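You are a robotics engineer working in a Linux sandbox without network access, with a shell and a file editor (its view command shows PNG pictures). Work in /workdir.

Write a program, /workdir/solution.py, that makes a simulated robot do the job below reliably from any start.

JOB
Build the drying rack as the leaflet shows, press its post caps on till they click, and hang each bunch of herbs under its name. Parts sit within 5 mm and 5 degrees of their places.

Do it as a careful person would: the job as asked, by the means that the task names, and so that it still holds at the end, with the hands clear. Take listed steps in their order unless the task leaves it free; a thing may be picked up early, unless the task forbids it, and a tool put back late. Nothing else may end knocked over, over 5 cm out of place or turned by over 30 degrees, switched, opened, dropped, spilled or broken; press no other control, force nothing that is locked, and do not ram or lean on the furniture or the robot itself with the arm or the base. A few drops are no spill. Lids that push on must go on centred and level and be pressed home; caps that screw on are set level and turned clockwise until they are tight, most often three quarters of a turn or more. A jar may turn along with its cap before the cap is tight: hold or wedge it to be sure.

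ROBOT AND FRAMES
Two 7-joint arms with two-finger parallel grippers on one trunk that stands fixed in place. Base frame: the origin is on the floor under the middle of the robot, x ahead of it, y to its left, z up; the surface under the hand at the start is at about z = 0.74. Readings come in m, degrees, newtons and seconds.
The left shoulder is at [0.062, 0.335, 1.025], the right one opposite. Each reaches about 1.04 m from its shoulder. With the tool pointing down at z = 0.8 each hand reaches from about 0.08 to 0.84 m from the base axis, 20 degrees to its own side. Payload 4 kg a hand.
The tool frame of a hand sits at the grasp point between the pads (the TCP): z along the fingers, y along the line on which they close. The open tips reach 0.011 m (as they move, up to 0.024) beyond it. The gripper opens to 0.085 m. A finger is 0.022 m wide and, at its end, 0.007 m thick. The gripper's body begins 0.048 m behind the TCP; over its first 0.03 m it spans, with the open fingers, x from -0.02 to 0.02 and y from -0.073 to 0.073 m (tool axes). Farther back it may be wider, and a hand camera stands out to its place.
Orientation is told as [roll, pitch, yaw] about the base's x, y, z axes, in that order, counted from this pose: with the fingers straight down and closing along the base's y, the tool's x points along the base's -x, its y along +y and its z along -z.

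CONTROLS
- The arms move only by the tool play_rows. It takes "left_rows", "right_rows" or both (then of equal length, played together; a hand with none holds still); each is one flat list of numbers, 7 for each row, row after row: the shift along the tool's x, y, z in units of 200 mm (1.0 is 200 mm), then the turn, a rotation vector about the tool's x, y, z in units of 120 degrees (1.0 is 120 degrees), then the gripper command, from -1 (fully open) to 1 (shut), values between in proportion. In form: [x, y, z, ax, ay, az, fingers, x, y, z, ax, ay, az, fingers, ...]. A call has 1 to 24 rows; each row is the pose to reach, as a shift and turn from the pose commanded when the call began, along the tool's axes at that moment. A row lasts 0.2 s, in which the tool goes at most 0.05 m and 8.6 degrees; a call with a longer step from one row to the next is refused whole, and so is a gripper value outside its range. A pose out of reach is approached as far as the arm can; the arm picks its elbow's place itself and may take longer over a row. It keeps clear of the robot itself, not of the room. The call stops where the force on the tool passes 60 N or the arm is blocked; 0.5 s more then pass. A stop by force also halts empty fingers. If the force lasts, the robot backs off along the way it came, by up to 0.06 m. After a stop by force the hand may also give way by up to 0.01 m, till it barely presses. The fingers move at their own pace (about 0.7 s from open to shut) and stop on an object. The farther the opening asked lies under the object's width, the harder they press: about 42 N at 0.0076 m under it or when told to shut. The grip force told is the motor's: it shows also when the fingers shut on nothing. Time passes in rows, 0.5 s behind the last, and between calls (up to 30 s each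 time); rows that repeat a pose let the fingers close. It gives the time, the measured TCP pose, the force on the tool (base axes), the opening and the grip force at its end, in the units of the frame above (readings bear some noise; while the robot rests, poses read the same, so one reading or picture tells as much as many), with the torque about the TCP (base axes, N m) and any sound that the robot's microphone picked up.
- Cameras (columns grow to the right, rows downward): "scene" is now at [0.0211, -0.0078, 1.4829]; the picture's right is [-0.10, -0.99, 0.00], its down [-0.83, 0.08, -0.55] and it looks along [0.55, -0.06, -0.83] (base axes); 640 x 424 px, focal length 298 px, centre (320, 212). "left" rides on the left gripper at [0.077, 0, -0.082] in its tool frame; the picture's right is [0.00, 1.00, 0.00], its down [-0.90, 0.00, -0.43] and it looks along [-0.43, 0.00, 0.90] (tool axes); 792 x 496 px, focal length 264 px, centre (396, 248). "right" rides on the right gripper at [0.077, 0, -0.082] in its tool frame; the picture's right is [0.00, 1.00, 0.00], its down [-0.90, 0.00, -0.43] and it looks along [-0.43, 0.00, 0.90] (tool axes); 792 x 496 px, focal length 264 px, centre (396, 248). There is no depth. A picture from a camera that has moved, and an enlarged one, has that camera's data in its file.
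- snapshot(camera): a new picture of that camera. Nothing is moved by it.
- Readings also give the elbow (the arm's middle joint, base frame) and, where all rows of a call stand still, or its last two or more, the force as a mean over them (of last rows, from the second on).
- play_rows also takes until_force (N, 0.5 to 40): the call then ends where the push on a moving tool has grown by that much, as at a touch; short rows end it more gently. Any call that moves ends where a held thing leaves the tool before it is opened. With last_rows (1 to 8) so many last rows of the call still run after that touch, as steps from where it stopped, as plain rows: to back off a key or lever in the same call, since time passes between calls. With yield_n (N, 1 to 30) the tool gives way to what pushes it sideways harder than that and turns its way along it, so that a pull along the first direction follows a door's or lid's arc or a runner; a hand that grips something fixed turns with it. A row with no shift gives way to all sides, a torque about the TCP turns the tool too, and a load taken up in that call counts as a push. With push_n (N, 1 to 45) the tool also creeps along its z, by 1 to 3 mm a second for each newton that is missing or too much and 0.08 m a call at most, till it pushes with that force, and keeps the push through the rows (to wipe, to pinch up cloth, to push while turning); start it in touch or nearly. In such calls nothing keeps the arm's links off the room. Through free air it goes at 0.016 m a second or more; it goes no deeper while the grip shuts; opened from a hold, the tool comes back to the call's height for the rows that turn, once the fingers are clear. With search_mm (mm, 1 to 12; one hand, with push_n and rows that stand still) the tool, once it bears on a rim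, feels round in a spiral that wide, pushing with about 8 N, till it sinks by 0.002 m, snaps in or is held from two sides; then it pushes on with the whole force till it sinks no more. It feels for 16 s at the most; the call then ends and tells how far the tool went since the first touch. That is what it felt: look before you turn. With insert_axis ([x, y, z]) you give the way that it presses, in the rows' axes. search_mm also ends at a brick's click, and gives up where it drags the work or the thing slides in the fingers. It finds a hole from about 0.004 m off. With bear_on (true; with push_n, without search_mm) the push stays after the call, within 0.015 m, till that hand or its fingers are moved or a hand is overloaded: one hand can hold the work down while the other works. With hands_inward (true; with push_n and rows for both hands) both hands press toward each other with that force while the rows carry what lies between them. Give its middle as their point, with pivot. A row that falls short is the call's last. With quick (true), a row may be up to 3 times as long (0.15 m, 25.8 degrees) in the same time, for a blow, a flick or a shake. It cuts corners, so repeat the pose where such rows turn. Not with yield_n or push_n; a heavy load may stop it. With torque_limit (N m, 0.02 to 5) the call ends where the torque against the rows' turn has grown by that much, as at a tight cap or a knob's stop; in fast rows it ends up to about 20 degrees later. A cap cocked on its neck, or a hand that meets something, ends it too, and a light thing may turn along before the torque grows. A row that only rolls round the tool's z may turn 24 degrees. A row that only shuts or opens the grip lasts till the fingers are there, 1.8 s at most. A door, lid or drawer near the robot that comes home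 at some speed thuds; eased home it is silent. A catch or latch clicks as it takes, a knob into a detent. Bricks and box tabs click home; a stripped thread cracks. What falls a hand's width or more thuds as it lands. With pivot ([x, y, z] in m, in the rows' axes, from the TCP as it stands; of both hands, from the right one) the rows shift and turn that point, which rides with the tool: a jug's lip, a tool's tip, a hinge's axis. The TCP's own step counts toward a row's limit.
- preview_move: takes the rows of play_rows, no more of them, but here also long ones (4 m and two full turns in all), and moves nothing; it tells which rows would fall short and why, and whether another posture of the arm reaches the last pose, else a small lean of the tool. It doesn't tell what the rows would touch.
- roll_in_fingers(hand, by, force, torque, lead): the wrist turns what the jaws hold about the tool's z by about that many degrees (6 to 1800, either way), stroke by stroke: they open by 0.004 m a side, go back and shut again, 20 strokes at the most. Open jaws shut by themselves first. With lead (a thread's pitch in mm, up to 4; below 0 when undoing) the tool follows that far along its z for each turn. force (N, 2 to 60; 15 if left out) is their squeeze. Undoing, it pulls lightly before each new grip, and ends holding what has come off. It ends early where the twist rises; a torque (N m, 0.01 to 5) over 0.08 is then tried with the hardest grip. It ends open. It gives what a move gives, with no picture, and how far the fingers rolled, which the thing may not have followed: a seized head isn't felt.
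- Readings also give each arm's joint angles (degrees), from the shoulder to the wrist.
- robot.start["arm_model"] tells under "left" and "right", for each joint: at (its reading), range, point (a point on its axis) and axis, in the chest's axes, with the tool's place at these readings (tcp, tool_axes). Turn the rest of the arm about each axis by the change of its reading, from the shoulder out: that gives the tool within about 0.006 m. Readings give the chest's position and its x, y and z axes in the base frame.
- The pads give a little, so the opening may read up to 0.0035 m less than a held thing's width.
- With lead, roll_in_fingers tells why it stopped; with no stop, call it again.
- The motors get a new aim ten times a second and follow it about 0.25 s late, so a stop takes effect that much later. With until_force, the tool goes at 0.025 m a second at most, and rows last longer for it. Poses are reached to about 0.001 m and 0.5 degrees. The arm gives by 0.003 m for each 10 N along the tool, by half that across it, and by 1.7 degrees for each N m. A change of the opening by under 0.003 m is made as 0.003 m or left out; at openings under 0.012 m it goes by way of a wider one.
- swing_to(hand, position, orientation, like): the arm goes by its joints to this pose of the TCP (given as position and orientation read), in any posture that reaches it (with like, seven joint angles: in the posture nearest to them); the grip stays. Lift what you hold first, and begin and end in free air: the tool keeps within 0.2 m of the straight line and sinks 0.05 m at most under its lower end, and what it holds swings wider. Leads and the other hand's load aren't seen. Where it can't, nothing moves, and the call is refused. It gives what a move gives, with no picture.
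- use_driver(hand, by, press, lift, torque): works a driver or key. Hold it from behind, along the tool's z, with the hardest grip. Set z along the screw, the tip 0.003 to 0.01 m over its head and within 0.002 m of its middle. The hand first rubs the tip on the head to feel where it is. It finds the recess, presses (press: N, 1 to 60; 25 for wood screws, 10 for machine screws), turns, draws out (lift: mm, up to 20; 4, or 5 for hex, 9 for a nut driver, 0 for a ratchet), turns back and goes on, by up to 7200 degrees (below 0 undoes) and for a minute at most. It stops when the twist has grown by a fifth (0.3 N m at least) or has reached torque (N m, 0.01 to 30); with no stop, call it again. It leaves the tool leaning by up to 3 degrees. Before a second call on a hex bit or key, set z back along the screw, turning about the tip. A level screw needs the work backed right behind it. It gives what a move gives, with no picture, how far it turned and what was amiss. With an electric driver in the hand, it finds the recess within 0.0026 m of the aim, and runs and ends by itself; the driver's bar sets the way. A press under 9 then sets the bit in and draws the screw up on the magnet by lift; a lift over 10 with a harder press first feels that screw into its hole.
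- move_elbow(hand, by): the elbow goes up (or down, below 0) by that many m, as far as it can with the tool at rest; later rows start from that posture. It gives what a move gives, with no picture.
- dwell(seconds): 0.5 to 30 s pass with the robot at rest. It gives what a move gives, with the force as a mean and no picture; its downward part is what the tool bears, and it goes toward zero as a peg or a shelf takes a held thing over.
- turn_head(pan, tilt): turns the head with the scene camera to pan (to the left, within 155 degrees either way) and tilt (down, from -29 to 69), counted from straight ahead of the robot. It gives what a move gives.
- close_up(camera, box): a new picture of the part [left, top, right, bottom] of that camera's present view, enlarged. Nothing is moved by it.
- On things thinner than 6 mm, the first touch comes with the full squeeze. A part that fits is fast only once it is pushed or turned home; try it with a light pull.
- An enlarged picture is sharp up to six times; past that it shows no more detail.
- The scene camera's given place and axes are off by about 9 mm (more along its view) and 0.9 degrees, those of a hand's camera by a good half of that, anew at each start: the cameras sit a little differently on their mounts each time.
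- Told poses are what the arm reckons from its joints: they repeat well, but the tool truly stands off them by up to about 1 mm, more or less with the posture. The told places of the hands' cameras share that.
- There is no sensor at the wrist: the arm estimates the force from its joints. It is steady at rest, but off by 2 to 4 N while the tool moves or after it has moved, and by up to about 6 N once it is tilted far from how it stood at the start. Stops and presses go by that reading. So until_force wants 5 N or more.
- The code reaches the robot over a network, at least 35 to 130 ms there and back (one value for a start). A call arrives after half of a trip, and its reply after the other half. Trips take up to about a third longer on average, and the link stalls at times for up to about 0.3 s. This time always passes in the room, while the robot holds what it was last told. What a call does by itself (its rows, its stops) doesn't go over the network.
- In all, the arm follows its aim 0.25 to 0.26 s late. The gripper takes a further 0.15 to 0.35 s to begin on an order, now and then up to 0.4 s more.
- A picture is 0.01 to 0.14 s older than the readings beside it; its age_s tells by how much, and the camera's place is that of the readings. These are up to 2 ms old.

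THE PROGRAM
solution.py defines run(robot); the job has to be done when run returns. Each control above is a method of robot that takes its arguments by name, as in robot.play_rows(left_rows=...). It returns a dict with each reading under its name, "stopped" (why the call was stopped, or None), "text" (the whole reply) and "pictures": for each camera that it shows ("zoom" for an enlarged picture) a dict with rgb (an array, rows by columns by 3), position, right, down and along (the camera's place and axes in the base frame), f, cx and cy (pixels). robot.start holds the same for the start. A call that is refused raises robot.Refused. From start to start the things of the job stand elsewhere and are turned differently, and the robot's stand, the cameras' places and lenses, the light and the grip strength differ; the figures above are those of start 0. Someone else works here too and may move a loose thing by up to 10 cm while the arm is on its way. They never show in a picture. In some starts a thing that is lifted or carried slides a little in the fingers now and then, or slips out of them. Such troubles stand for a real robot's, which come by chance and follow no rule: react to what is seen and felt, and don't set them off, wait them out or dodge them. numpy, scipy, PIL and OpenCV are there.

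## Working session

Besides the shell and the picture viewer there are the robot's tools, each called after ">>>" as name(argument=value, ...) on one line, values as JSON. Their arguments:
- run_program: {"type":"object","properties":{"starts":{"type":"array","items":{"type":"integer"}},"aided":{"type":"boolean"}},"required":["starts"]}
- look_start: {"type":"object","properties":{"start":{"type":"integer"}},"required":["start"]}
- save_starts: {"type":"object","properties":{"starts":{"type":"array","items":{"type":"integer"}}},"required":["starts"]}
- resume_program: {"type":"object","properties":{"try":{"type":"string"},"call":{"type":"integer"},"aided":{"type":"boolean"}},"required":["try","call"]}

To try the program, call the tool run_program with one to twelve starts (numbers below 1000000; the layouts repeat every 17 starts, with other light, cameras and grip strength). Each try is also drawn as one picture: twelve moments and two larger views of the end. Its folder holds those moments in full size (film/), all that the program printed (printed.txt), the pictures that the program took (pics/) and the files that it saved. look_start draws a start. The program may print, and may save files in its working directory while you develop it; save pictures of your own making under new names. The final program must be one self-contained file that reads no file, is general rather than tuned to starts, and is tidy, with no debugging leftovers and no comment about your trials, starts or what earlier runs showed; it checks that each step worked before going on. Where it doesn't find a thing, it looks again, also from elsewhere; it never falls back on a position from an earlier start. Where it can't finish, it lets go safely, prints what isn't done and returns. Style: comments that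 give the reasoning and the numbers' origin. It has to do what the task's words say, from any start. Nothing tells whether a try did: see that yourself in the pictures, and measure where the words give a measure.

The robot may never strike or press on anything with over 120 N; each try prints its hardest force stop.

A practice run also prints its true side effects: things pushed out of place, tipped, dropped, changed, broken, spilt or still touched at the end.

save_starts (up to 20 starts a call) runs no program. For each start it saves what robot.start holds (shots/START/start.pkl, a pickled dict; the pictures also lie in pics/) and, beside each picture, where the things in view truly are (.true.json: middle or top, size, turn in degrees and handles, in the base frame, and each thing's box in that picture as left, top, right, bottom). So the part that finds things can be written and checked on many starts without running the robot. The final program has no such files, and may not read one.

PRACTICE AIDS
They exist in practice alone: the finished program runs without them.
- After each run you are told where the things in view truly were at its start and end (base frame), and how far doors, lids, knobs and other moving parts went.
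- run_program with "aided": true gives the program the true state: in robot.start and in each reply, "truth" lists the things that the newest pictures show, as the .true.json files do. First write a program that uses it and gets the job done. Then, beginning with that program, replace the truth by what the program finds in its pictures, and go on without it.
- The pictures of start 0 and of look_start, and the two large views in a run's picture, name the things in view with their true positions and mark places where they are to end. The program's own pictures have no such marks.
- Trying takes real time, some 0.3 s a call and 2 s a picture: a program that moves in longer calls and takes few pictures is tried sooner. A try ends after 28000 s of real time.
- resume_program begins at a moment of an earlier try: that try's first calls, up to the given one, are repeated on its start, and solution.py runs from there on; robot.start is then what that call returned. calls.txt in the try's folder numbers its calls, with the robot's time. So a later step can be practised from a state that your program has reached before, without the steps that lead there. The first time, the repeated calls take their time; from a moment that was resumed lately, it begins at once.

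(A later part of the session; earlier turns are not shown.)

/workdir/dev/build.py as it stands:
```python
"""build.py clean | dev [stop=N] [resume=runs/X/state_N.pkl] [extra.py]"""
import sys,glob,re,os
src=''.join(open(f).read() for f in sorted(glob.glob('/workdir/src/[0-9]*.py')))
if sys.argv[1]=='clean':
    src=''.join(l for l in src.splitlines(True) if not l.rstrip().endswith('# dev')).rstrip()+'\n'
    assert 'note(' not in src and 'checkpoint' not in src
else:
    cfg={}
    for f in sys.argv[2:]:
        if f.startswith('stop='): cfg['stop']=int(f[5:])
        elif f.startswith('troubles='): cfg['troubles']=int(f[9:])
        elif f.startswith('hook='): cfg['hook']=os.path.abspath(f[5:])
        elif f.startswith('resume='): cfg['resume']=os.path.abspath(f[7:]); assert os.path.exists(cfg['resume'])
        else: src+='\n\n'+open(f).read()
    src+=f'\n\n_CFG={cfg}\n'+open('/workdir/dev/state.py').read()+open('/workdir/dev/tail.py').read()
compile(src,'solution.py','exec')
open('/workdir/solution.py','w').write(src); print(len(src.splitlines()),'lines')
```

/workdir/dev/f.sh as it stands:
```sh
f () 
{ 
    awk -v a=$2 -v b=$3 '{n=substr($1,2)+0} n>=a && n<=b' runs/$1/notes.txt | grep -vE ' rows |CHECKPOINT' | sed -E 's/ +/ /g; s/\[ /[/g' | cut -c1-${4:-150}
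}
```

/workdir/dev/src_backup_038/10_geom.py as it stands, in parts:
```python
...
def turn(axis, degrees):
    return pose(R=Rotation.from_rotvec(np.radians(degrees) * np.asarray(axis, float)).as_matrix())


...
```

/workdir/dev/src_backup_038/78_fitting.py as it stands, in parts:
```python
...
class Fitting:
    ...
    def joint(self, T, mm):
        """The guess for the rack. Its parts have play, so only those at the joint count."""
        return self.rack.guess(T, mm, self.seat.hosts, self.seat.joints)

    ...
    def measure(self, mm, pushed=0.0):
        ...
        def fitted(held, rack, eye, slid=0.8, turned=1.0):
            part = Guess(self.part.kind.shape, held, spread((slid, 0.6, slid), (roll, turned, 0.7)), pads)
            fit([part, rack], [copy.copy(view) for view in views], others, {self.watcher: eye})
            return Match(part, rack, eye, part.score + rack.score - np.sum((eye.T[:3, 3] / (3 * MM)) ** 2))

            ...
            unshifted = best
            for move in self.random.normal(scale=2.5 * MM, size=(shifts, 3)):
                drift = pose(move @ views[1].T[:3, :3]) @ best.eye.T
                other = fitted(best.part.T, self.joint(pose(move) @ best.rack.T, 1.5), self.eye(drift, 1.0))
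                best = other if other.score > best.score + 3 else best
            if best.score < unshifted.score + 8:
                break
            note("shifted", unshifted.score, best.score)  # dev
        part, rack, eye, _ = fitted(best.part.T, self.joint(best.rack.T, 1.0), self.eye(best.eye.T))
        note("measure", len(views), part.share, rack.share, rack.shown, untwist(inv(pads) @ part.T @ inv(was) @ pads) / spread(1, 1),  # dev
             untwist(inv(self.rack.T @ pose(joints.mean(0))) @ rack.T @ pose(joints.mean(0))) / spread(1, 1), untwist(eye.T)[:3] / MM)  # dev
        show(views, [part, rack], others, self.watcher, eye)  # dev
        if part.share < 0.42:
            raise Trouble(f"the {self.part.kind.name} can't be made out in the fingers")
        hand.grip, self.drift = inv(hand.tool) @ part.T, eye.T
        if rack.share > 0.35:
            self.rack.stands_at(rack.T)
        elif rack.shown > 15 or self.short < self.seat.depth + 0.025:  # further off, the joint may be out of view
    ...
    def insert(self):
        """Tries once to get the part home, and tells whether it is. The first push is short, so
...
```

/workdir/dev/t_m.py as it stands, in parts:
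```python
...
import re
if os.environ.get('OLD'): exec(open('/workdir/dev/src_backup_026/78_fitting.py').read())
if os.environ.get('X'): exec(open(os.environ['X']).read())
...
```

```bash
cd /workdir; python3 - <<'E'
import sys
sys.path.insert(0,'/workdir/dev'); from ed import sub, cut
sub('78_fitting.py',"""        part, rack, eye, _ = fitted(best.part.T, self.joint(best.rack.T, 1.0), self.eye(best.eye.T))
""","""        best = fitted(best.part.T, self.joint(best.rack.T, 1.0), self.eye(best.eye.T))
        if pushed > 0 and best.rack.share < 0.45:  # a push may tip the posts by the 2 degrees of play in their sockets
            tipped = self.joint(self.rack.T, 2.0)
            tipped.T, tipped.sigma[3:5] = tipped.T @ turn(X, -2), np.radians(0.7)
            best = max(best, fitted(best.part.T, tipped, self.eye(best.eye.T)), key=lambda match: match.score)
        part, rack, eye, _ = best
""")
E
cat dev/state.py | head -40; python3 dev/build.py dev troubles=12; timeout 250 python3 dev/t_m.py runs/038_start148 310 375 2>&1 | cut -c1-200 | grep "335\|373"
```

```text
import pickle as _pk, io as _io, types as _ty, os as _os
def _get(name): return globals()[name]
def _none(): return None
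class _P(_pk.Pickler):
    def persistent_id(s,o):
        if isinstance(o,Kind): return ('g',o.name.upper())
        if isinstance(o,type) and globals().get(o.__name__) is o and o.__module__==Kind.__module__: return ('g',o.__name__)
        if isinstance(o,_ty.FunctionType) and o.__module__==Kind.__module__: return ('n',)
        if type(o).__name__ in('_Proxy','Replay'): return ('r',)
class _U(_pk.Unpickler):
    def persistent_load(s,p): return globals()[p[1]] if p[0]=='g' else s.robot if p[0]=='r' else None
def dump_state(b,f):
    for c in [b.body.scene]+[h.camera for h in b.hands]: c.first.smooth=None
    b.body.reading={k:v for k,v in b.body.reading.items() if k!='pictures'}
    _P(open(f,'wb')).dump(b)
def load_state(f,robot=None):
    u=_U(open(f,'rb')); u.robot=robot; b=u.load()
    new=leaflet()
    if not hasattr(b,'rack'): b.rack=Rack(b.bench); del b.seats
    b.body.sound=''; vars(b).setdefault('surveyed',True); vars(b).setdefault('roomy',None); vars(b).setdefault('sited',True)
    for p in b.bench.parts:
        if p.seat: p.seat=[s for s in new if s.name==p.seat.name][0]
        for k,v in vars(Part(p.kind,p.T)).items(): vars(p).setdefault(k,v)
    for o,fresh in ((b.bench,Bench(b.body)),(b.rack,Rack(b.bench))):
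        for k,v in vars(fresh).items(): vars(o).setdefault(k,v)
    b.rack.seats=new
    for h in b.hands:
        if not hasattr(h,'parks'):
            h.parks=[shift(x,y*h.side,z)@turn(Z,180+yaw*h.side)@DOWN for x,y,z,yaw in ((0.32,0.52,1.08,45),(0.1,0.72,1.12,80))]
            h.parked=Obstacles([],np.concatenate([h.limbs(h.chain.postures(h.parks[1])[0])],axis=1)[0])
    return b
2838 lines
038_start148 335 key 2 push part 0.78 99 rack 0.73 136 score 47 slip [ 0.7 -0.2 -0.9 -0.6 -0.5  0.1] eye [-0.7 -3.5  0.9] off [-0.5  1.3 -1.1] 2.6 
038_start148 373 key 2 push part 0.73 99 rack 0.78 136 score 48 slip [-0.1  0.1  0.7 -0.3 -0.4 -0.2] eye [ 1.  -2.4  1.9] off [ 0.  -0.  -1.7] 2.7 
```

```bash
cd /workdir; grep -n "CHECKPOINT\|TROUBLE\|fill\|aside" runs/038_start151/notes.txt | sed -n 1,45p | cut -c1-120; python3 dev/build.py dev troubles=6 stop=400 resume=runs/038_start148/state_310.pkl; cat dev/tail.py | head -70
```

```text
1:[0 0s] CHECKPOINT 0
33:[31 96s] aside rail 1 4.42 [0.47 0.06 0.75]
48:[57 156s] fill the left post right 2.58 [0.4  0.05 0.75]
55:[65 170s] TROUBLE the fingers met something on their way to the post
56:[65 170s] CHECKPOINT 0
57:[65 170s] fill the left post left 2.95 [0.35 0.04 0.75]
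64:[75 197s] CHECKPOINT 0
79:[99 235s] CHECKPOINT 1
80:[99 235s] aside post 52 7.9 [0.5  0.6  0.75]
85:[104 274s] TROUBLE the post does not lie as it seemed to
86:[104 274s] CHECKPOINT 1
87:[104 274s] aside post 37 6.94 [ 0.4  -0.01  0.75]
96:[118 322s] CHECKPOINT 1
97:[118 322s] fill the right post right 2.2 [ 0.4  -0.01  0.75]
104:[128 346s] CHECKPOINT 1
155:[215 524s] TROUBLE the right post won't go home
156:[215 524s] CHECKPOINT 1
203:[294 695s] TROUBLE the right post won't go home
204:[294 695s] CHECKPOINT 1
205:[294 695s] aside post 11 5.17 [0.36 0.06 0.75]
210:[306 728s] CHECKPOINT 1
211:[306 728s] fill the right post left 3.21 [0.36 0.06 0.75]
218:[315 750s] CHECKPOINT 1
261:[390 909s] TROUBLE the right post won't go home
262:[390 909s] CHECKPOINT 1
308:[466 1074s] TROUBLE the right post won't go home
309:[466 1074s] CHECKPOINT 1
310:[466 1074s] aside post 28 6.33 [0.4  0.06 0.75]
315:[474 1096s] CHECKPOINT 1
316:[474 1096s] fill the right post right 4.22 [0.4  0.06 0.75]
323:[483 1117s] CHECKPOINT 1
368:[558 1273s] TROUBLE the right post won't go home
369:[558 1273s] CHECKPOINT 1
413:[631 1428s] TROUBLE the right post won't go home
414:[631 1428s] CHECKPOINT 1
415:[631 1428s] aside post 34 6.77 [0.4  0.06 0.75]
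420:[640 1454s] CHECKPOINT 1
421:[640 1454s] fill the right post left 5.21 [0.4  0.06 0.75]
428:[649 1474s] CHECKPOINT 1
473:[722 1624s] TROUBLE the right post won't go home
474:[722 1624s] CHECKPOINT 1
475:[722 1624s] aside post 1 2.63 [0.4  0.06 0.75]
2838 lines
import time as _tm, traceback as _tb, json as _js
np.set_printoptions(suppress=True,precision=2,linewidth=200)
_L=[]; _S={'t':0,'pics':0,'base':0}; _F=open('notes.txt','w')
def note(*a):
    print(f'[{len(_L)+_S["base"]} {_S["t"]:.0f}s]',*[round(float(x),2) if isinstance(x,(float,np.floating)) else x for x in a],file=_F,flush=True)
    if a[0]=='TROUBLE':
        _S['troubles']=_S.get('troubles',0)+1
        if _S['troubles']>_CFG.get('troubles',5): raise _Stop()
class _Stop(Exception): pass
def checkpoint(b):
    n=len(_L)+_S['base']; dump_state(b,f'state_{n}.pkl'); note('CHECKPOINT',len(b.rack.built()))
    if _CFG.get('stop') is not None and len(b.rack.built())>=_CFG['stop'] and b.bench.reserved: raise _Stop()
def _light(r):
    r=dict(r); r['pictures']={k:{a:b for a,b in p.items() if a!='rgb'} for k,p in r.get('pictures',{}).items()}; return r
class _Proxy:
    def __init__(s,robot): s._r=robot; s.start=robot.start; s.Refused=robot.Refused
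    def __getattr__(s,name):
        def f(**kw):
            try: r=getattr(s._r,name)(**kw)
            except s.Refused as e:
                _L.append((name,kw,dict(refused=str(e)))); note('REFUSED',e); raise
            _S['t']=r.get('time',_S['t']); _S['pics']+=bool(r.get('pictures'))
            _L.append((name,kw,_light(r)))
            odd=[l for l in r.get('text','').split('\n') if not l.startswith(('left_','right_','time','chest','head pan','left joints','right joints','taken','stopped in row','stops so far')) and 'cx and cy' not in l] if 'time' in r else []
            if r.get('stopped') and 'as much as was asked' not in str(r['stopped']): odd.append(str(r['stopped']))
            if odd: note('REPLY',' | '.join(odd)[:300])
            return r
        return f
_run=run
def run(robot):
    t0=_tm.time(); c0=_tm.process_time(); P=_Proxy(robot)
    try:
        if _CFG.get('resume'):
            b=load_state(_CFG['resume'],P); _S['base']=int(_CFG['resume'].split('_')[-1][:-4])
            if _CFG.get('hook'): exec(open(_CFG['hook']).read(),dict(globals(),b=b))
            b.work(); b.stand_down()
        else: _run(P)
    except _Stop: pass
    except Exception: print(_tb.format_exc()[-150:]); note(_tb.format_exc())
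    finally:
        _pk.dump((_light(robot.start),_L),open('log.pkl','wb'))
        print('real',round(_tm.time()-t0),'cpu',round(_tm.process_time()-c0),'calls',len(_L),_S)
def _overlay(v,items,others=()):
    im=np.clip(255*(v.smooth[:,:,::-1]/255)**0.8,0,255).astype(np.uint8).copy()
    for s,T,keep in items:
        e=Edges(v,s,T,1.5*MM,[o[:2] for o in items if o[1] is not T]+list(others),keep)
        if not len(e.uv): continue
        p,w=e.nearest(0*e.step,0.35*MM)
        for uv,ww in zip(e.uv,w): cv2.circle(im,tuple(int(round(c*16)) for c in uv),16,(0,255,0) if ww>.25 else (0,0,255),-1,cv2.LINE_AA,4)
    return im
def show(views,guesses,others=(),watcher=None,eye=None):
    t=_tm.process_time(); ims=[]
    for v in views:
        v=copy.copy(v)
        if v.camera is watcher: v.T=v.T@eye.T
        ims.append(_overlay(v,[(g.shape,g.T,g.keep) for g in guesses],others))
    cv2.imwrite(f'fit_{len(_L)+_S["base"]:04d}.jpg',np.hstack(ims),[cv2.IMWRITE_JPEG_QUALITY,88])
```

```bash
cd /workdir; python3 dev/build.py dev troubles=6 stop=7 resume=runs/038_start148/state_310.pkl
```

```text
2838 lines
```

>>> resume_program(try="038_start148", call=310)

```text
start 148: the program ran to its end; ended at 803 s after 96 calls; force stops 0; side effects: none; picture: runs/039_start148/film.png
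truly, at the start (base frame, m): rack base middle [0.774, 0.092, 0.757], turned -88.0 degrees; rack post middle [0.498, 0.105, 0.75], turned 82.0 degrees; drying screen middle [0.666, 0.349, 0.748], turned 0.0 degrees; wooden key middle [0.631, -0.373, 0.746], turned -143.0 degrees; wooden key middle [0.705, -0.352, 0.746], turned -5.0 degrees; rack post middle [0.553, 0.1, 0.75], turned 90.0 degrees; drying screen middle [0.655, 0.459, 0.748], turned 0.0 degrees; wooden key middle [0.567, -0.407, 0.746], turned 175.0 degrees; wooden key middle [0.597, -0.295, 0.746], turned 109.0 degrees; lavender bunch middle [0.743, -0.178, 0.752], turned -83.0 degrees; marigold bunch middle [0.575, -0.111, 0.752], turned -97.0 degrees; mint bunch middle [0.79, -0.244, 0.752], turned -95.0 degrees; rose bunch middle [0.586, -0.23, 0.752], turned -91.0 degrees; chamomile bunch middle [0.724, -0.119, 0.752], turned -92.0 degrees; cornflower bunch middle [0.579, -0.171, 0.752], turned -87.0 degrees; peg rail middle [0.636, 0.105, 0.749], turned -80.0 degrees
truly, at the end (base frame, m): rack base middle [0.59, 0.091, 0.757], turned -98.0 degrees; rack post middle [0.57, -0.043, 0.879], turned 82.0 degrees; drying screen middle [0.59, 0.091, 0.81], turned -98.0 degrees; wooden key middle [0.566, -0.042, 0.796], turned -99.0 degrees; wooden key middle [0.606, 0.226, 0.838], turned -98.0 degrees; rack post middle [0.61, 0.225, 0.879], turned 82.0 degrees; drying screen middle [0.655, 0.459, 0.748], turned 0.0 degrees; wooden key middle [0.606, 0.225, 0.796], turned -99.0 degrees; wooden key middle [0.566, -0.042, 0.838], turned -99.0 degrees; lavender bunch middle [0.743, -0.178, 0.752], turned -83.0 degrees; marigold bunch middle [0.538, -0.102, 0.752], turned 82.0 degrees; mint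 bunch middle [0.79, -0.244, 0.752], turned -95.0 degrees; rose bunch middle [0.586, -0.23, 0.752], turned -91.0 degrees; chamomile bunch middle [0.724, -0.119, 0.752], turned -92.0 degrees; cornflower bunch middle [0.579, -0.171, 0.752], turned -87.0 degrees; peg rail middle [0.736, 0.079, 0.749], turned -80.0 degrees
real 186 cpu 30 calls 96 {'t': 802.5, 'pics': 35, 'base': 310}
```

```bash
cd /workdir; . dev/f.sh; f 039_start148 328 345 200; python3 dev/build.py dev troubles=6 stop=2 resume=runs/038_start151/state_294.pkl
```

```text
[329 682s] measure 2 0.76 0.87 204 [-0.59 0.03 1.01 -0.12 -0.27 0.07] [-0.2 1.42 -0.74 0.03 0.14 0.23] [-0.14 -0.41 2.63]
[329 682s] aim 4.0 [0.7 -0.08 1.09]
[335 688s] measure 2 0.78 0.88 201 [-0.09 0.02 0.15 0.07 -0.02 -0.04] [0. 0.26 -0.14 -0.01 0. 0.02] [-0.16 -0.57 2.49]
[335 688s] aim 4.0 [0.79 -0.09 1. ]
[340 696s] pushed 33.0 32.59 [-3. 0.1 0.1]
[342 696s] measure 2 0.77 0.85 191 [0.13 0.05 0.31 -0.2 -0.06 0.26] [-0.01 0.3 -0.14 0.07 0. -0.01] [-0.16 -0.82 2.39]
[342 696s] reach 35.0 33.0 [32.71 -4.32 0.64]
[343 703s] pushed -2.0 -1.82 [-5.6 1.8 3.2]
[345 703s] measure 2 0.77 0.7 141 [-0.1 0.03 0.02 0.24 -0.48 -0.24] [-0.24 1.4 0.95 -0.45 -0.25 0.05] [-0.18 -0.79 2.32]
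[345 703s] reach 0.0 0.13 [0.16 0.23 0.16]
2838 lines
```

>>> resume_program(try="038_start151", call=294)

```text
start 151: the program ran to its end; ended at 802 s after 53 calls; force stops 0; side effects: none; picture: runs/040_start151/film.png
truly, at the start (base frame, m): rack base middle [0.72, 0.071, 0.757], turned -169.0 degrees; rack post middle [0.345, 0.042, 0.75], turned 82.0 degrees; drying screen middle [0.489, 0.29, 0.748], turned 4.0 degrees; wooden key middle [0.392, -0.401, 0.746], turned -177.0 degrees; wooden key middle [0.701, -0.196, 0.746], turned -139.0 degrees; rack post middle [0.403, 0.05, 0.75], turned 90.0 degrees; drying screen middle [0.505, 0.409, 0.748], turned 0.0 degrees; wooden key middle [0.448, -0.397, 0.746], turned -166.0 degrees; wooden key middle [0.465, -0.481, 0.746], turned -85.0 degrees; lavender bunch middle [0.584, -0.215, 0.752], turned -84.0 degrees; marigold bunch middle [0.401, -0.164, 0.752], turned -80.0 degrees; mint bunch middle [0.615, -0.325, 0.752], turned -115.0 degrees; rose bunch middle [0.432, -0.284, 0.752], turned -89.0 degrees; chamomile bunch middle [0.634, -0.103, 0.752], turned -82.0 degrees; cornflower bunch middle [0.422, -0.228, 0.752], turned -93.0 degrees; peg rail middle [0.481, 0.064, 0.749], turned -87.0 degrees
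truly, at the end (base frame, m): rack base middle [0.597, 0.08, 0.757], turned -94.0 degrees; rack post middle [0.606, 0.215, 0.879], turned -94.0 degrees; drying screen middle [0.489, 0.29, 0.748], turned 4.0 degrees; wooden key middle [0.392, -0.401, 0.746], turned -177.0 degrees; wooden key middle [0.701, -0.196, 0.746], turned -139.0 degrees; rack post middle [0.588, -0.054, 0.879], turned -94.0 degrees; drying screen middle [0.505, 0.409, 0.748], turned 0.0 degrees; wooden key middle [0.448, -0.397, 0.746], turned -166.0 degrees; wooden key middle [0.465, -0.481, 0.746], turned -85.0 degrees; lavender bunch middle [0.584, -0.215, 0.752], turned -84.0 degrees; marigold bunch middle [0.401, -0.164, 0.752], turned -80.0 degrees; mint bunch middle [0.615, -0.325, 0.752], turned -115.0 degrees; rose bunch middle [0.432, -0.284, 0.752], turned -89.0 degrees; chamomile bunch middle [0.634, -0.103, 0.752], turned -83.0 degrees; cornflower bunch middle [0.422, -0.228, 0.752], turned -93.0 degrees; peg rail middle [0.468, 0.063, 0.749], turned -87.0 degrees
real 121 cpu 20 calls 53 {'t': 801.5, 'pics': 17, 'base': 294}
```

```bash
cd /workdir; python3 dev/build.py clean; awk 'length>120' solution.py; python3 dev/names.py; python3 dev/build.py dev troubles=14
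```

```text
2713 lines
undefined set()
unused ['run']
unknown self attrs set()
unread attrs set()
2838 lines
```

>>> run_program(starts=[156,157,158,159,160,161,162,163,164,165,166,167])

```text
start 156: the program ran to its end; ended at 1293 s after 687 calls; force stops 0; side effects: none; picture: runs/041_start156/film.png
truly, at the start (base frame, m): rack base middle [0.664, -0.047, 0.757], turned -93.0 degrees; rack post middle [0.371, -0.065, 0.75], turned 90.0 degrees; drying screen middle [0.537, 0.189, 0.748], turned -3.0 degrees; wooden key middle [0.585, -0.451, 0.746], turned 104.0 degrees; wooden key middle [0.486, -0.57, 0.746], turned 142.0 degrees; rack post middle [0.421, -0.037, 0.75], turned 89.0 degrees; drying screen middle [0.629, 0.324, 0.748], turned 1.0 degrees; wooden key middle [0.636, -0.586, 0.746], turned -19.0 degrees; wooden key middle [0.387, -0.496, 0.746], turned 96.0 degrees; lavender bunch middle [0.628, -0.331, 0.752], turned -88.0 degrees; marigold bunch middle [0.444, -0.268, 0.752], turned -85.0 degrees; mint bunch middle [0.641, -0.397, 0.752], turned -88.0 degrees; rose bunch middle [0.492, -0.395, 0.752], turned -85.0 degrees; chamomile bunch middle [0.689, -0.244, 0.752], turned -91.0 degrees; cornflower bunch middle [0.473, -0.336, 0.752], turned -89.0 degrees; peg rail middle [0.517, -0.076, 0.749], turned -91.0 degrees
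truly, at the end (base frame, m): rack base middle [0.63, -0.048, 0.757], turned -93.0 degrees; rack post middle [0.622, -0.183, 0.879], turned 87.0 degrees; drying screen middle [0.629, -0.048, 0.852], turned -93.0 degrees; wooden key middle [0.618, -0.183, 0.838], turned -93.0 degrees; wooden key middle [0.634, 0.087, 0.796], turned -93.0 degrees; rack post middle [0.638, 0.087, 0.879], turned 87.0 degrees; drying screen middle [0.63, -0.048, 0.81], turned -94.0 degrees; wooden key middle [0.634, 0.087, 0.838], turned -93.0 degrees; wooden key middle [0.618, -0.183, 0.796], turned -94.0 degrees; lavender bunch middle [0.607, 0.051, 0.94], turned -94.0 degrees; marigold bunch middle [0.605, 0.012, 0.94], turned -94.0 degrees; mint bunch middle [0.603, -0.027, 0.94], turned -93.0 degrees; rose bunch middle [0.6, -0.066, 0.94], turned -93.0 degrees; chamomile bunch middle [0.598, -0.104, 0.94], turned -94.0 degrees; cornflower bunch middle [0.595, -0.143, 0.94], turned -94.0 degrees; peg rail middle [0.611, -0.047, 0.994], turned -94.0 degrees
The rack is built and the herbs are hung.
real 1888 cpu 258 calls 687 {'t': 1293.1, 'pics': 249, 'base': 0, 'troubles': 1}

start 157: the program ran to its end; ended at 1365 s after 700 calls; force stops 0; side effects: none; picture: runs/041_start157/film.png
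truly, at the start (base frame, m): rack base middle [0.625, -0.115, 0.757], turned -88.0 degrees; rack post middle [0.349, -0.135, 0.75], turned 87.0 degrees; drying screen middle [0.621, 0.145, 0.748], turned 3.0 degrees; wooden key middle [0.428, -0.54, 0.746], turned 179.0 degrees; wooden key middle [0.522, -0.498, 0.746], turned -87.0 degrees; rack post middle [0.4, -0.12, 0.75], turned 89.0 degrees; drying screen middle [0.514, 0.28, 0.748], turned -6.0 degrees; wooden key middle [0.49, -0.632, 0.746], turned -123.0 degrees; wooden key middle [0.599, -0.613, 0.746], turned -172.0 degrees; lavender bunch middle [0.6, -0.371, 0.752], turned -97.0 degrees; marigold bunch middle [0.438, -0.303, 0.752], turned -90.0 degrees; mint bunch middle [0.583, -0.439, 0.752], turned -86.0 degrees; rose bunch middle [0.416, -0.441, 0.752], turned -83.0 degrees; chamomile bunch middle [0.587, -0.314, 0.752], turned -88.0 degrees; cornflower bunch middle [0.41, -0.376, 0.752], turned -95.0 degrees; peg rail middle [0.476, -0.083, 0.749], turned -88.0 degrees
truly, at the end (base frame, m): rack base middle [0.594, -0.09, 0.757], turned -89.0 degrees; rack post middle [0.596, -0.225, 0.879], turned 91.0 degrees; drying screen middle [0.594, -0.089, 0.852], turned 91.0 degrees; wooden key middle [0.586, 0.045, 0.796], turned -89.0 degrees; wooden key middle [0.592, -0.224, 0.838], turned -89.0 degrees; rack post middle [0.591, 0.045, 0.879], turned 91.0 degrees; drying screen middle [0.595, -0.09, 0.81], turned -89.0 degrees; wooden key middle [0.586, 0.045, 0.838], turned -88.0 degrees; wooden key middle [0.591, -0.224, 0.796], turned -89.0 degrees; lavender bunch middle [0.564, 0.007, 0.94], turned -89.0 degrees; marigold bunch middle [0.565, -0.032, 0.94], turned -89.0 degrees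; mint bunch middle [0.566, -0.071, 0.94], turned -89.0 degrees; rose bunch middle [0.566, -0.11, 0.94], turned -89.0 degrees; chamomile bunch middle [0.567, -0.149, 0.94], turned -89.0 degrees; cornflower bunch middle [0.568, -0.187, 0.94], turned -89.0 degrees; peg rail middle [0.575, -0.09, 0.994], turned -89.0 degrees
The rack is built and the herbs are hung.
real 1941 cpu 262 calls 700 {'t': 1365.2, 'pics': 245, 'base': 0}

start 158: the program ran to its end; ended at 1273 s after 675 calls; force stops 0; side effects: none; picture: runs/041_start158/film.png
truly, at the start (base frame, m): rack base middle [0.794, 0.055, 0.757], turned -81.0 degrees; rack post middle [0.497, 0.096, 0.75], turned 90.0 degrees; drying screen middle [0.683, 0.297, 0.748], turned 1.0 degrees; wooden key middle [0.644, -0.309, 0.746], turned -155.0 degrees; wooden key middle [0.587, -0.453, 0.746], turned -8.0 degrees; rack post middle [0.548, 0.023, 0.75], turned 95.0 degrees; drying screen middle [0.663, 0.413, 0.748], turned 0.0 degrees; wooden key middle [0.837, -0.387, 0.746], turned -78.0 degrees; wooden key middle [0.741, -0.394, 0.746], turned -86.0 degrees; lavender bunch middle [0.772, -0.228, 0.752], turned -84.0 degrees; marigold bunch middle [0.555, -0.171, 0.752], turned -87.0 degrees; mint bunch middle [0.76, -0.282, 0.752], turned -90.0 degrees; rose bunch middle [0.542, -0.322, 0.752], turned -119.0 degrees; chamomile bunch middle [0.724, -0.166, 0.752], turned -94.0 degrees; cornflower bunch middle [0.595, -0.229, 0.752], turned -84.0 degrees; peg rail middle [0.641, 0.032, 0.749], turned -90.0 degrees
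truly, at the end (base frame, m): rack base middle [0.635, 0.018, 0.757], turned -87.0 degrees; rack post middle [0.627, 0.152, 0.879], turned 93.0 degrees; drying screen middle [0.636, 0.017, 0.81], turned -87.0 degrees; wooden key middle [0.623, 0.152, 0.796], turned -87.0 degrees; wooden key middle [0.623, 0.152, 0.838], turned -86.0 degrees; rack post middle [0.642, -0.117, 0.879], turned 93.0 degrees; drying screen middle [0.635, 0.018, 0.852], turned -87.0 degrees; wooden key middle [0.637, -0.117, 0.838], turned -86.0 degrees; wooden key middle [0.637, -0.117, 0.796], turned -87.0 degrees; lavender bunch middle [0.601, 0.113, 0.94], turned -87.0 degrees; marigold bunch middle [0.604, 0.074, 0.94], turned -87.0 degrees; mint bunch middle [0.605, 0.035, 0.94], turned -87.0 degrees; rose bunch middle [0.608, -0.003, 0.94], turned -87.0 degrees; chamomile bunch middle [0.61, -0.042, 0.94], turned -87.0 degrees; cornflower bunch middle [0.612, -0.081, 0.94], turned -87.0 degrees; peg rail middle [0.616, 0.017, 0.994], turned -87.0 degrees
The rack is built and the herbs are hung.
real 1934 cpu 262 calls 675 {'t': 1273.4, 'pics': 245, 'base': 0}

start 159: the program ran to its end; ended at 1267 s after 673 calls; force stops 0; side effects: none; picture: runs/041_start159/film.png
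truly, at the start (base frame, m): rack base middle [0.616, -0.056, 0.757], turned -102.0 degrees; rack post middle [0.324, -0.044, 0.75], turned 89.0 degrees; drying screen middle [0.553, 0.183, 0.748], turned -1.0 degrees; wooden key middle [0.36, -0.526, 0.746], turned -131.0 degrees; wooden key middle [0.458, -0.489, 0.746], turned -179.0 degrees; rack post middle [0.406, -0.038, 0.75], turned 82.0 degrees; drying screen middle [0.706, 0.331, 0.748], turned -8.0 degrees; wooden key middle [0.497, -0.585, 0.746], turned -139.0 degrees; wooden key middle [0.565, -0.538, 0.746], turned -8.0 degrees; lavender bunch middle [0.63, -0.332, 0.752], turned -89.0 degrees; marigold bunch middle [0.447, -0.25, 0.752], turned -90.0 degrees; mint bunch middle [0.564, -0.423, 0.752], turned -118.0 degrees; rose bunch middle [0.391, -0.4, 0.752], turned -75.0 degrees; chamomile bunch middle [0.639, -0.275, 0.752], turned -92.0 degrees; cornflower bunch middle [0.4, -0.303, 0.752], turned -86.0 degrees; peg rail middle [0.481, -0.05, 0.749], turned -90.0 degrees
truly, at the end (base frame, m): rack base middle [0.616, -0.056, 0.757], turned -102.0 degrees; rack post middle [0.588, -0.188, 0.879], turned 78.0 degrees; drying screen middle [0.616, -0.056, 0.81], turned -102.0 degrees; wooden key middle [0.583, -0.187, 0.838], turned -102.0 degrees; wooden key middle [0.641, 0.077, 0.796], turned -102.0 degrees; rack post middle [0.645, 0.076, 0.879], turned 78.0 degrees; drying screen middle [0.616, -0.054, 0.852], turned -102.0 degrees; wooden key middle [0.583, -0.187, 0.796], turned -102.0 degrees; wooden key middle [0.641, 0.077, 0.838], turned -102.0 degrees; lavender bunch middle [0.609, 0.046, 0.94], turned -102.0 degrees; marigold bunch middle [0.601, 0.007, 0.94], turned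 -102.0 degrees; mint bunch middle [0.593, -0.031, 0.94], turned -102.0 degrees; rose bunch middle [0.585, -0.069, 0.94], turned -102.0 degrees; chamomile bunch middle [0.576, -0.107, 0.94], turned -103.0 degrees; cornflower bunch middle [0.568, -0.145, 0.94], turned -103.0 degrees; peg rail middle [0.598, -0.052, 0.994], turned -102.0 degrees
The rack is built and the herbs are hung.
real 1937 cpu 275 calls 673 {'t': 1266.7, 'pics': 250, 'base': 0, 'troubles': 2}

start 160: the program ran to its end; ended at 1355 s after 695 calls; force stops 0; side effects: none; picture: runs/041_start160/film.png
truly, at the start (base frame, m): rack base middle [0.712, -0.009, 0.757], turned -93.0 degrees; rack post middle [0.448, -0.012, 0.75], turned 92.0 degrees; drying screen middle [0.676, 0.234, 0.748], turned -177.0 degrees; wooden key middle [0.531, -0.484, 0.746], turned -10.0 degrees; wooden key middle [0.724, -0.531, 0.746], turned 138.0 degrees; rack post middle [0.493, -0.018, 0.75], turned 90.0 degrees; drying screen middle [0.62, 0.381, 0.748], turned 5.0 degrees; wooden key middle [0.464, -0.464, 0.746], turned 127.0 degrees; wooden key middle [0.639, -0.445, 0.746], turned -131.0 degrees; lavender bunch middle [0.682, -0.267, 0.752], turned -91.0 degrees; marigold bunch middle [0.525, -0.212, 0.752], turned -91.0 degrees; mint bunch middle [0.666, -0.355, 0.752], turned -98.0 degrees; rose bunch middle [0.506, -0.35, 0.752], turned -92.0 degrees; chamomile bunch middle [0.684, -0.215, 0.752], turned -87.0 degrees; cornflower bunch middle [0.541, -0.295, 0.752], turned -92.0 degrees; peg rail middle [0.576, -0.014, 0.749], turned -91.0 degrees
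truly, at the end (base frame, m): rack base middle [0.654, -0.001, 0.757], turned -94.0 degrees; rack post middle [0.663, 0.133, 0.879], turned 86.0 degrees; drying screen middle [0.652, -0.001, 0.852], turned -94.0 degrees; wooden key middle [0.659, 0.134, 0.838], turned -94.0 degrees; wooden key middle [0.639, -0.136, 0.838], turned -94.0 degrees; rack post middle [0.644, -0.136, 0.879], turned 86.0 degrees; drying screen middle [0.654, -0.002, 0.81], turned -94.0 degrees; wooden key middle [0.659, 0.134, 0.796], turned -94.0 degrees; wooden key middle [0.639, -0.136, 0.796], turned -94.0 degrees; lavender bunch middle [0.633, 0.098, 0.94], turned -94.0 degrees; marigold bunch middle [0.63, 0.059, 0.94], turned -95.0 degrees; mint bunch middle [0.628, 0.02, 0.94], turned -94.0 degrees; rose bunch middle [0.624, -0.019, 0.94], turned -94.0 degrees; chamomile bunch middle [0.621, -0.058, 0.94], turned -94.0 degrees; cornflower bunch middle [0.618, -0.097, 0.94], turned -94.0 degrees; peg rail middle [0.635, 0.0, 0.994], turned -94.0 degrees
The rack is built and the herbs are hung.
real 1984 cpu 272 calls 695 {'t': 1355.3, 'pics': 251, 'base': 0, 'troubles': 1}

start 161: the program ran to its end; ended at 1286 s after 690 calls; force stops 0; side effects: none; picture: runs/041_start161/film.png
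truly, at the start (base frame, m): rack base middle [0.577, 0.044, 0.757], turned -96.0 degrees; rack post middle [0.295, 0.066, 0.75], turned 99.0 degrees; drying screen middle [0.524, 0.283, 0.748], turned -1.0 degrees; wooden key middle [0.329, -0.485, 0.746], turned -154.0 degrees; wooden key middle [0.272, -0.163, 0.746], turned 53.0 degrees; rack post middle [0.353, 0.05, 0.75], turned 90.0 degrees; drying screen middle [0.458, 0.449, 0.748], turned -2.0 degrees; wooden key middle [0.383, -0.415, 0.746], turned -101.0 degrees; wooden key middle [0.565, -0.378, 0.746], turned -110.0 degrees; lavender bunch middle [0.582, -0.219, 0.752], turned -85.0 degrees; marigold bunch middle [0.386, -0.161, 0.752], turned -90.0 degrees; mint bunch middle [0.565, -0.283, 0.752], turned -80.0 degrees; rose bunch middle [0.376, -0.287, 0.752], turned -79.0 degrees; chamomile bunch middle [0.549, -0.166, 0.752], turned -91.0 degrees; cornflower bunch middle [0.385, -0.219, 0.752], turned -90.0 degrees; peg rail middle [0.428, 0.034, 0.749], turned -93.0 degrees
truly, at the end (base frame, m): rack base middle [0.577, 0.044, 0.757], turned -96.0 degrees; rack post middle [0.564, -0.091, 0.879], turned 84.0 degrees; drying screen middle [0.576, 0.045, 0.81], turned -96.0 degrees; wooden key middle [0.585, 0.179, 0.838], turned -95.0 degrees; wooden key middle [0.559, -0.09, 0.796], turned -96.0 degrees; rack post middle [0.59, 0.178, 0.879], turned -96.0 degrees; drying screen middle [0.576, 0.044, 0.852], turned 84.0 degrees; wooden key middle [0.559, -0.09, 0.838], turned -96.0 degrees; wooden key middle [0.585, 0.178, 0.796], turned -96.0 degrees; lavender bunch middle [0.559, 0.144, 0.94], turned -96.0 degrees; marigold bunch middle [0.555, 0.105, 0.94], turned -96.0 degrees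; mint bunch middle [0.551, 0.066, 0.94], turned -96.0 degrees; rose bunch middle [0.546, 0.027, 0.94], turned -96.0 degrees; chamomile bunch middle [0.543, -0.011, 0.94], turned -96.0 degrees; cornflower bunch middle [0.54, -0.05, 0.94], turned -96.0 degrees; peg rail middle [0.558, 0.046, 0.994], turned -96.0 degrees
The rack is built and the herbs are hung.
real 1892 cpu 260 calls 690 {'t': 1286.0, 'pics': 254, 'base': 0}

start 162: the program ran to its end; ended at 1342 s after 717 calls; force stops 0; side effects: none; picture: runs/041_start162/film.png
truly, at the start (base frame, m): rack base middle [0.711, 0.079, 0.757], turned -3.0 degrees; rack post middle [0.341, 0.03, 0.75], turned 87.0 degrees; drying screen middle [0.47, 0.237, 0.748], turned -4.0 degrees; wooden key middle [0.517, -0.452, 0.746], turned 164.0 degrees; wooden key middle [0.365, -0.48, 0.746], turned 140.0 degrees; rack post middle [0.391, 0.006, 0.75], turned 88.0 degrees; drying screen middle [0.483, 0.356, 0.748], turned 0.0 degrees; wooden key middle [0.363, -0.411, 0.746], turned -98.0 degrees; wooden key middle [0.618, -0.415, 0.746], turned -70.0 degrees; lavender bunch middle [0.568, -0.263, 0.752], turned -90.0 degrees; marigold bunch middle [0.445, -0.193, 0.752], turned -89.0 degrees; mint bunch middle [0.571, -0.337, 0.752], turned -91.0 degrees; rose bunch middle [0.384, -0.341, 0.752], turned -98.0 degrees; chamomile bunch middle [0.601, -0.183, 0.752], turned -109.0 degrees; cornflower bunch middle [0.404, -0.261, 0.752], turned -100.0 degrees; peg rail middle [0.483, 0.013, 0.749], turned -91.0 degrees
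truly, at the end (base frame, m): rack base middle [0.649, 0.008, 0.757], turned -83.0 degrees; rack post middle [0.666, -0.126, 0.879], turned 97.0 degrees; drying screen middle [0.649, 0.008, 0.81], turned -83.0 degrees; wooden key middle [0.627, 0.14, 0.796], turned -82.0 degrees; wooden key middle [0.662, -0.127, 0.796], turned -83.0 degrees; rack post middle [0.632, 0.141, 0.879], turned 97.0 degrees; drying screen middle [0.649, 0.007, 0.852], turned -83.0 degrees; wooden key middle [0.662, -0.127, 0.838], turned -82.0 degrees; wooden key middle [0.627, 0.14, 0.838], turned -83.0 degrees; lavender bunch middle [0.609, 0.1, 0.94], turned -83.0 degrees; marigold bunch middle [0.614, 0.062, 0.94], turned -83.0 degrees; mint bunch middle [0.619, 0.023, 0.94], turned -83.0 degrees; rose bunch middle [0.624, -0.016, 0.94], turned -83.0 degrees; chamomile bunch middle [0.629, -0.054, 0.94], turned -84.0 degrees; cornflower bunch middle [0.633, -0.093, 0.94], turned -83.0 degrees; peg rail middle [0.631, 0.005, 0.994], turned -83.0 degrees
The rack is built and the herbs are hung.
real 1929 cpu 256 calls 717 {'t': 1341.7, 'pics': 257, 'base': 0, 'troubles': 2}

start 163: the program ran to its end; ended at 1234 s after 662 calls; force stops 0; side effects: none; picture: runs/041_start163/film.png
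truly, at the start (base frame, m): rack base middle [0.705, -0.02, 0.757], turned 166.0 degrees; rack post middle [0.339, -0.08, 0.75], turned 94.0 degrees; drying screen middle [0.478, 0.17, 0.748], turned 5.0 degrees; wooden key middle [0.39, -0.575, 0.746], turned 140.0 degrees; wooden key middle [0.362, -0.451, 0.746], turned -45.0 degrees; rack post middle [0.391, -0.038, 0.75], turned 93.0 degrees; drying screen middle [0.525, 0.305, 0.748], turned -2.0 degrees; wooden key middle [0.599, -0.481, 0.746], turned -96.0 degrees; wooden key middle [0.492, -0.499, 0.746], turned 34.0 degrees; lavender bunch middle [0.603, -0.326, 0.752], turned -80.0 degrees; marigold bunch middle [0.415, -0.262, 0.752], turned -102.0 degrees; mint bunch middle [0.67, -0.413, 0.752], turned -76.0 degrees; rose bunch middle [0.488, -0.389, 0.752], turned -92.0 degrees; chamomile bunch middle [0.599, -0.248, 0.752], turned -88.0 degrees; cornflower bunch middle [0.416, -0.332, 0.752], turned -83.0 degrees; peg rail middle [0.582, -0.159, 0.749], turned 0.0 degrees
truly, at the end (base frame, m): rack base middle [0.637, -0.028, 0.757], turned -100.0 degrees; rack post middle [0.615, -0.161, 0.879], turned 80.0 degrees; drying screen middle [0.637, -0.027, 0.81], turned -99.0 degrees; wooden key middle [0.655, 0.106, 0.796], turned -100.0 degrees; wooden key middle [0.61, -0.16, 0.838], turned -99.0 degrees; rack post middle [0.659, 0.106, 0.879], turned 81.0 degrees; drying screen middle [0.637, -0.026, 0.852], turned 80.0 degrees; wooden key middle [0.61, -0.16, 0.796], turned -100.0 degrees; wooden key middle [0.655, 0.107, 0.838], turned -99.0 degrees; lavender bunch middle [0.625, 0.073, 0.94], turned -99.0 degrees; marigold bunch middle [0.619, 0.034, 0.94], turned -99.0 degrees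; mint bunch middle [0.613, -0.004, 0.94], turned -99.0 degrees; rose bunch middle [0.606, -0.043, 0.94], turned -99.0 degrees; chamomile bunch middle [0.6, -0.081, 0.94], turned -99.0 degrees; cornflower bunch middle [0.594, -0.119, 0.94], turned -100.0 degrees; peg rail middle [0.619, -0.025, 0.994], turned -100.0 degrees
The rack is built and the herbs are hung.
real 1896 cpu 251 calls 662 {'t': 1233.9, 'pics': 250, 'base': 0, 'troubles': 1}

start 164: the program ran to its end; ended at 1276 s after 667 calls; force stops 0; side effects: none; picture: runs/041_start164/film.png
truly, at the start (base frame, m): rack base middle [0.734, -0.001, 0.757], turned -14.0 degrees; rack post middle [0.361, -0.019, 0.75], turned 92.0 degrees; drying screen middle [0.484, 0.183, 0.748], turned 2.0 degrees; wooden key middle [0.355, -0.547, 0.746], turned 40.0 degrees; wooden key middle [0.561, -0.563, 0.746], turned -30.0 degrees; rack post middle [0.403, -0.05, 0.75], turned 90.0 degrees; drying screen middle [0.504, 0.307, 0.748], turned -1.0 degrees; wooden key middle [0.634, -0.52, 0.746], turned -176.0 degrees; wooden key middle [0.456, -0.519, 0.746], turned 134.0 degrees; lavender bunch middle [0.637, -0.328, 0.752], turned -90.0 degrees; marigold bunch middle [0.425, -0.25, 0.752], turned -91.0 degrees; mint bunch middle [0.644, -0.419, 0.752], turned -85.0 degrees; rose bunch middle [0.439, -0.371, 0.752], turned -89.0 degrees; chamomile bunch middle [0.657, -0.199, 0.752], turned -122.0 degrees; cornflower bunch middle [0.422, -0.314, 0.752], turned -88.0 degrees; peg rail middle [0.492, -0.041, 0.749], turned 80.0 degrees
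truly, at the end (base frame, m): rack base middle [0.647, 0.015, 0.757], turned -99.0 degrees; rack post middle [0.667, 0.149, 0.879], turned 81.0 degrees; drying screen middle [0.647, 0.015, 0.81], turned -98.0 degrees; wooden key middle [0.663, 0.149, 0.838], turned -99.0 degrees; wooden key middle [0.622, -0.118, 0.838], turned -99.0 degrees; rack post middle [0.627, -0.118, 0.879], turned 81.0 degrees; drying screen middle [0.648, 0.015, 0.852], turned -99.0 degrees; wooden key middle [0.663, 0.149, 0.796], turned -98.0 degrees; wooden key middle [0.622, -0.117, 0.796], turned -100.0 degrees; lavender bunch middle [0.634, 0.116, 0.94], turned -98.0 degrees; marigold bunch middle [0.628, 0.078, 0.94], turned -98.0 degrees; mint bunch middle [0.623, 0.039, 0.94], turned -98.0 degrees; rose bunch middle [0.616, 0.001, 0.94], turned -99.0 degrees; chamomile bunch middle [0.611, -0.038, 0.94], turned -99.0 degrees; cornflower bunch middle [0.605, -0.077, 0.94], turned -97.0 degrees; peg rail middle [0.629, 0.018, 0.994], turned -99.0 degrees
The rack is built and the herbs are hung.
real 1927 cpu 282 calls 667 {'t': 1276.4, 'pics': 249, 'base': 0, 'troubles': 2}

start 165: the program ran to its end; ended at 1556 s after 821 calls; force stops 0; side effects: none; picture: runs/041_start165/film.png
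truly, at the start (base frame, m): rack base middle [0.774, 0.092, 0.757], turned -88.0 degrees; rack post middle [0.498, 0.106, 0.75], turned 82.0 degrees; drying screen middle [0.665, 0.35, 0.748], turned 0.0 degrees; wooden key middle [0.631, -0.373, 0.746], turned -143.0 degrees; wooden key middle [0.705, -0.352, 0.746], turned -5.0 degrees; rack post middle [0.553, 0.1, 0.75], turned 90.0 degrees; drying screen middle [0.655, 0.459, 0.748], turned 0.0 degrees; wooden key middle [0.567, -0.407, 0.746], turned 175.0 degrees; wooden key middle [0.597, -0.295, 0.746], turned 109.0 degrees; lavender bunch middle [0.743, -0.177, 0.752], turned -83.0 degrees; marigold bunch middle [0.575, -0.111, 0.752], turned -97.0 degrees; mint bunch middle [0.79, -0.244, 0.752], turned -95.0 degrees; rose bunch middle [0.586, -0.23, 0.752], turned -91.0 degrees; chamomile bunch middle [0.724, -0.119, 0.752], turned -92.0 degrees; cornflower bunch middle [0.579, -0.171, 0.752], turned -87.0 degrees; peg rail middle [0.636, 0.105, 0.749], turned -80.0 degrees
truly, at the end (base frame, m): rack base middle [0.644, 0.023, 0.757], turned -92.0 degrees; rack post middle [0.65, 0.158, 0.879], turned 88.0 degrees; drying screen middle [0.644, 0.024, 0.81], turned -92.0 degrees; wooden key middle [0.645, 0.158, 0.796], turned -92.0 degrees; wooden key middle [0.644, 0.158, 0.838], turned -92.0 degrees; rack post middle [0.638, -0.112, 0.879], turned 88.0 degrees; drying screen middle [0.645, 0.023, 0.852], turned -93.0 degrees; wooden key middle [0.633, -0.111, 0.796], turned -93.0 degrees; wooden key middle [0.634, -0.112, 0.838], turned -92.0 degrees; lavender bunch middle [0.619, 0.122, 0.94], turned -93.0 degrees; marigold bunch middle [0.619, 0.083, 0.94], turned -93.0 degrees; mint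 bunch middle [0.617, 0.044, 0.94], turned -93.0 degrees; rose bunch middle [0.614, 0.005, 0.94], turned -92.0 degrees; chamomile bunch middle [0.613, -0.034, 0.94], turned -92.0 degrees; cornflower bunch middle [0.611, -0.072, 0.94], turned -93.0 degrees; peg rail middle [0.625, 0.024, 0.994], turned -93.0 degrees
The rack is built and the herbs are hung.
real 2366 cpu 309 calls 821 {'t': 1556.4, 'pics': 292, 'base': 0, 'troubles': 3}

start 166: the program ran to its end; ended at 1330 s after 681 calls; force stops 0; side effects: none; picture: runs/041_start166/film.png
truly, at the start (base frame, m): rack base middle [0.693, 0.032, 0.757], turned -91.0 degrees; rack post middle [0.452, 0.041, 0.75], turned 92.0 degrees; drying screen middle [0.608, 0.284, 0.748], turned 6.0 degrees; wooden key middle [0.439, -0.293, 0.746], turned 7.0 degrees; wooden key middle [0.793, -0.113, 0.746], turned 174.0 degrees; rack post middle [0.503, 0.065, 0.75], turned 90.0 degrees; drying screen middle [0.573, 0.449, 0.748], turned -6.0 degrees; wooden key middle [0.473, -0.432, 0.746], turned 133.0 degrees; wooden key middle [0.778, -0.439, 0.746], turned 116.0 degrees; lavender bunch middle [0.703, -0.213, 0.752], turned -94.0 degrees; marigold bunch middle [0.52, -0.144, 0.752], turned -86.0 degrees; mint bunch middle [0.737, -0.293, 0.752], turned -75.0 degrees; rose bunch middle [0.569, -0.337, 0.752], turned -105.0 degrees; chamomile bunch middle [0.686, -0.16, 0.752], turned -90.0 degrees; cornflower bunch middle [0.553, -0.259, 0.752], turned -92.0 degrees; peg rail middle [0.569, 0.049, 0.749], turned -94.0 degrees
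truly, at the end (base frame, m): rack base middle [0.613, 0.058, 0.757], turned -91.0 degrees; rack post middle [0.61, -0.077, 0.879], turned 89.0 degrees; drying screen middle [0.613, 0.058, 0.852], turned 88.0 degrees; wooden key middle [0.606, -0.077, 0.796], turned -92.0 degrees; wooden key middle [0.606, -0.077, 0.838], turned -91.0 degrees; rack post middle [0.616, 0.193, 0.879], turned 89.0 degrees; drying screen middle [0.613, 0.059, 0.81], turned -91.0 degrees; wooden key middle [0.612, 0.193, 0.796], turned -91.0 degrees; wooden key middle [0.612, 0.193, 0.838], turned -91.0 degrees; lavender bunch middle [0.587, 0.156, 0.94], turned -91.0 degrees; marigold bunch middle [0.586, 0.117, 0.94], turned -91.0 degrees; mint bunch middle [0.584, 0.078, 0.94], turned -91.0 degrees; rose bunch middle [0.584, 0.039, 0.94], turned -91.0 degrees; chamomile bunch middle [0.583, 0.0, 0.94], turned -91.0 degrees; cornflower bunch middle [0.582, -0.039, 0.94], turned -91.0 degrees; peg rail middle [0.594, 0.058, 0.994], turned -91.0 degrees
The rack is built and the herbs are hung.
real 1963 cpu 258 calls 681 {'t': 1329.6, 'pics': 250, 'base': 0}

start 167: the program ran to its end; ended at 1307 s after 681 calls; force stops 0; side effects: none; picture: runs/041_start167/film.png
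truly, at the start (base frame, m): rack base middle [0.712, 0.048, 0.757], turned -101.0 degrees; rack post middle [0.455, 0.029, 0.75], turned 90.0 degrees; drying screen middle [0.63, 0.298, 0.748], turned 1.0 degrees; wooden key middle [0.601, -0.343, 0.746], turned -82.0 degrees; wooden key middle [0.765, -0.377, 0.746], turned -155.0 degrees; rack post middle [0.499, 0.034, 0.75], turned 89.0 degrees; drying screen middle [0.69, 0.429, 0.748], turned -2.0 degrees; wooden key middle [0.749, -0.479, 0.746], turned -118.0 degrees; wooden key middle [0.502, -0.405, 0.746], turned -57.0 degrees; lavender bunch middle [0.665, -0.218, 0.752], turned -88.0 degrees; marigold bunch middle [0.504, -0.149, 0.752], turned -91.0 degrees; mint bunch middle [0.666, -0.282, 0.752], turned -100.0 degrees; rose bunch middle [0.52, -0.285, 0.752], turned -89.0 degrees; chamomile bunch middle [0.695, -0.159, 0.752], turned -96.0 degrees; cornflower bunch middle [0.482, -0.213, 0.752], turned -101.0 degrees; peg rail middle [0.573, 0.051, 0.749], turned -88.0 degrees
truly, at the end (base frame, m): rack base middle [0.616, 0.049, 0.757], turned -97.0 degrees; rack post middle [0.601, -0.086, 0.879], turned 83.0 degrees; drying screen middle [0.616, 0.05, 0.852], turned 83.0 degrees; wooden key middle [0.627, 0.183, 0.838], turned -96.0 degrees; wooden key middle [0.627, 0.183, 0.796], turned -97.0 degrees; rack post middle [0.632, 0.183, 0.879], turned 83.0 degrees; drying screen middle [0.615, 0.049, 0.81], turned -97.0 degrees; wooden key middle [0.596, -0.085, 0.796], turned -97.0 degrees; wooden key middle [0.596, -0.085, 0.838], turned -96.0 degrees; lavender bunch middle [0.599, 0.148, 0.94], turned -97.0 degrees; marigold bunch middle [0.595, 0.11, 0.94], turned -97.0 degrees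; mint bunch middle [0.59, 0.071, 0.94], turned -97.0 degrees; rose bunch middle [0.586, 0.032, 0.94], turned -97.0 degrees; chamomile bunch middle [0.58, -0.006, 0.94], turned -96.0 degrees; cornflower bunch middle [0.576, -0.045, 0.94], turned -97.0 degrees; peg rail middle [0.597, 0.05, 0.994], turned -97.0 degrees
The rack is built and the herbs are hung.
real 1950 cpu 267 calls 681 {'t': 1306.6, 'pics': 253, 'base': 0, 'troubles': 3}
```

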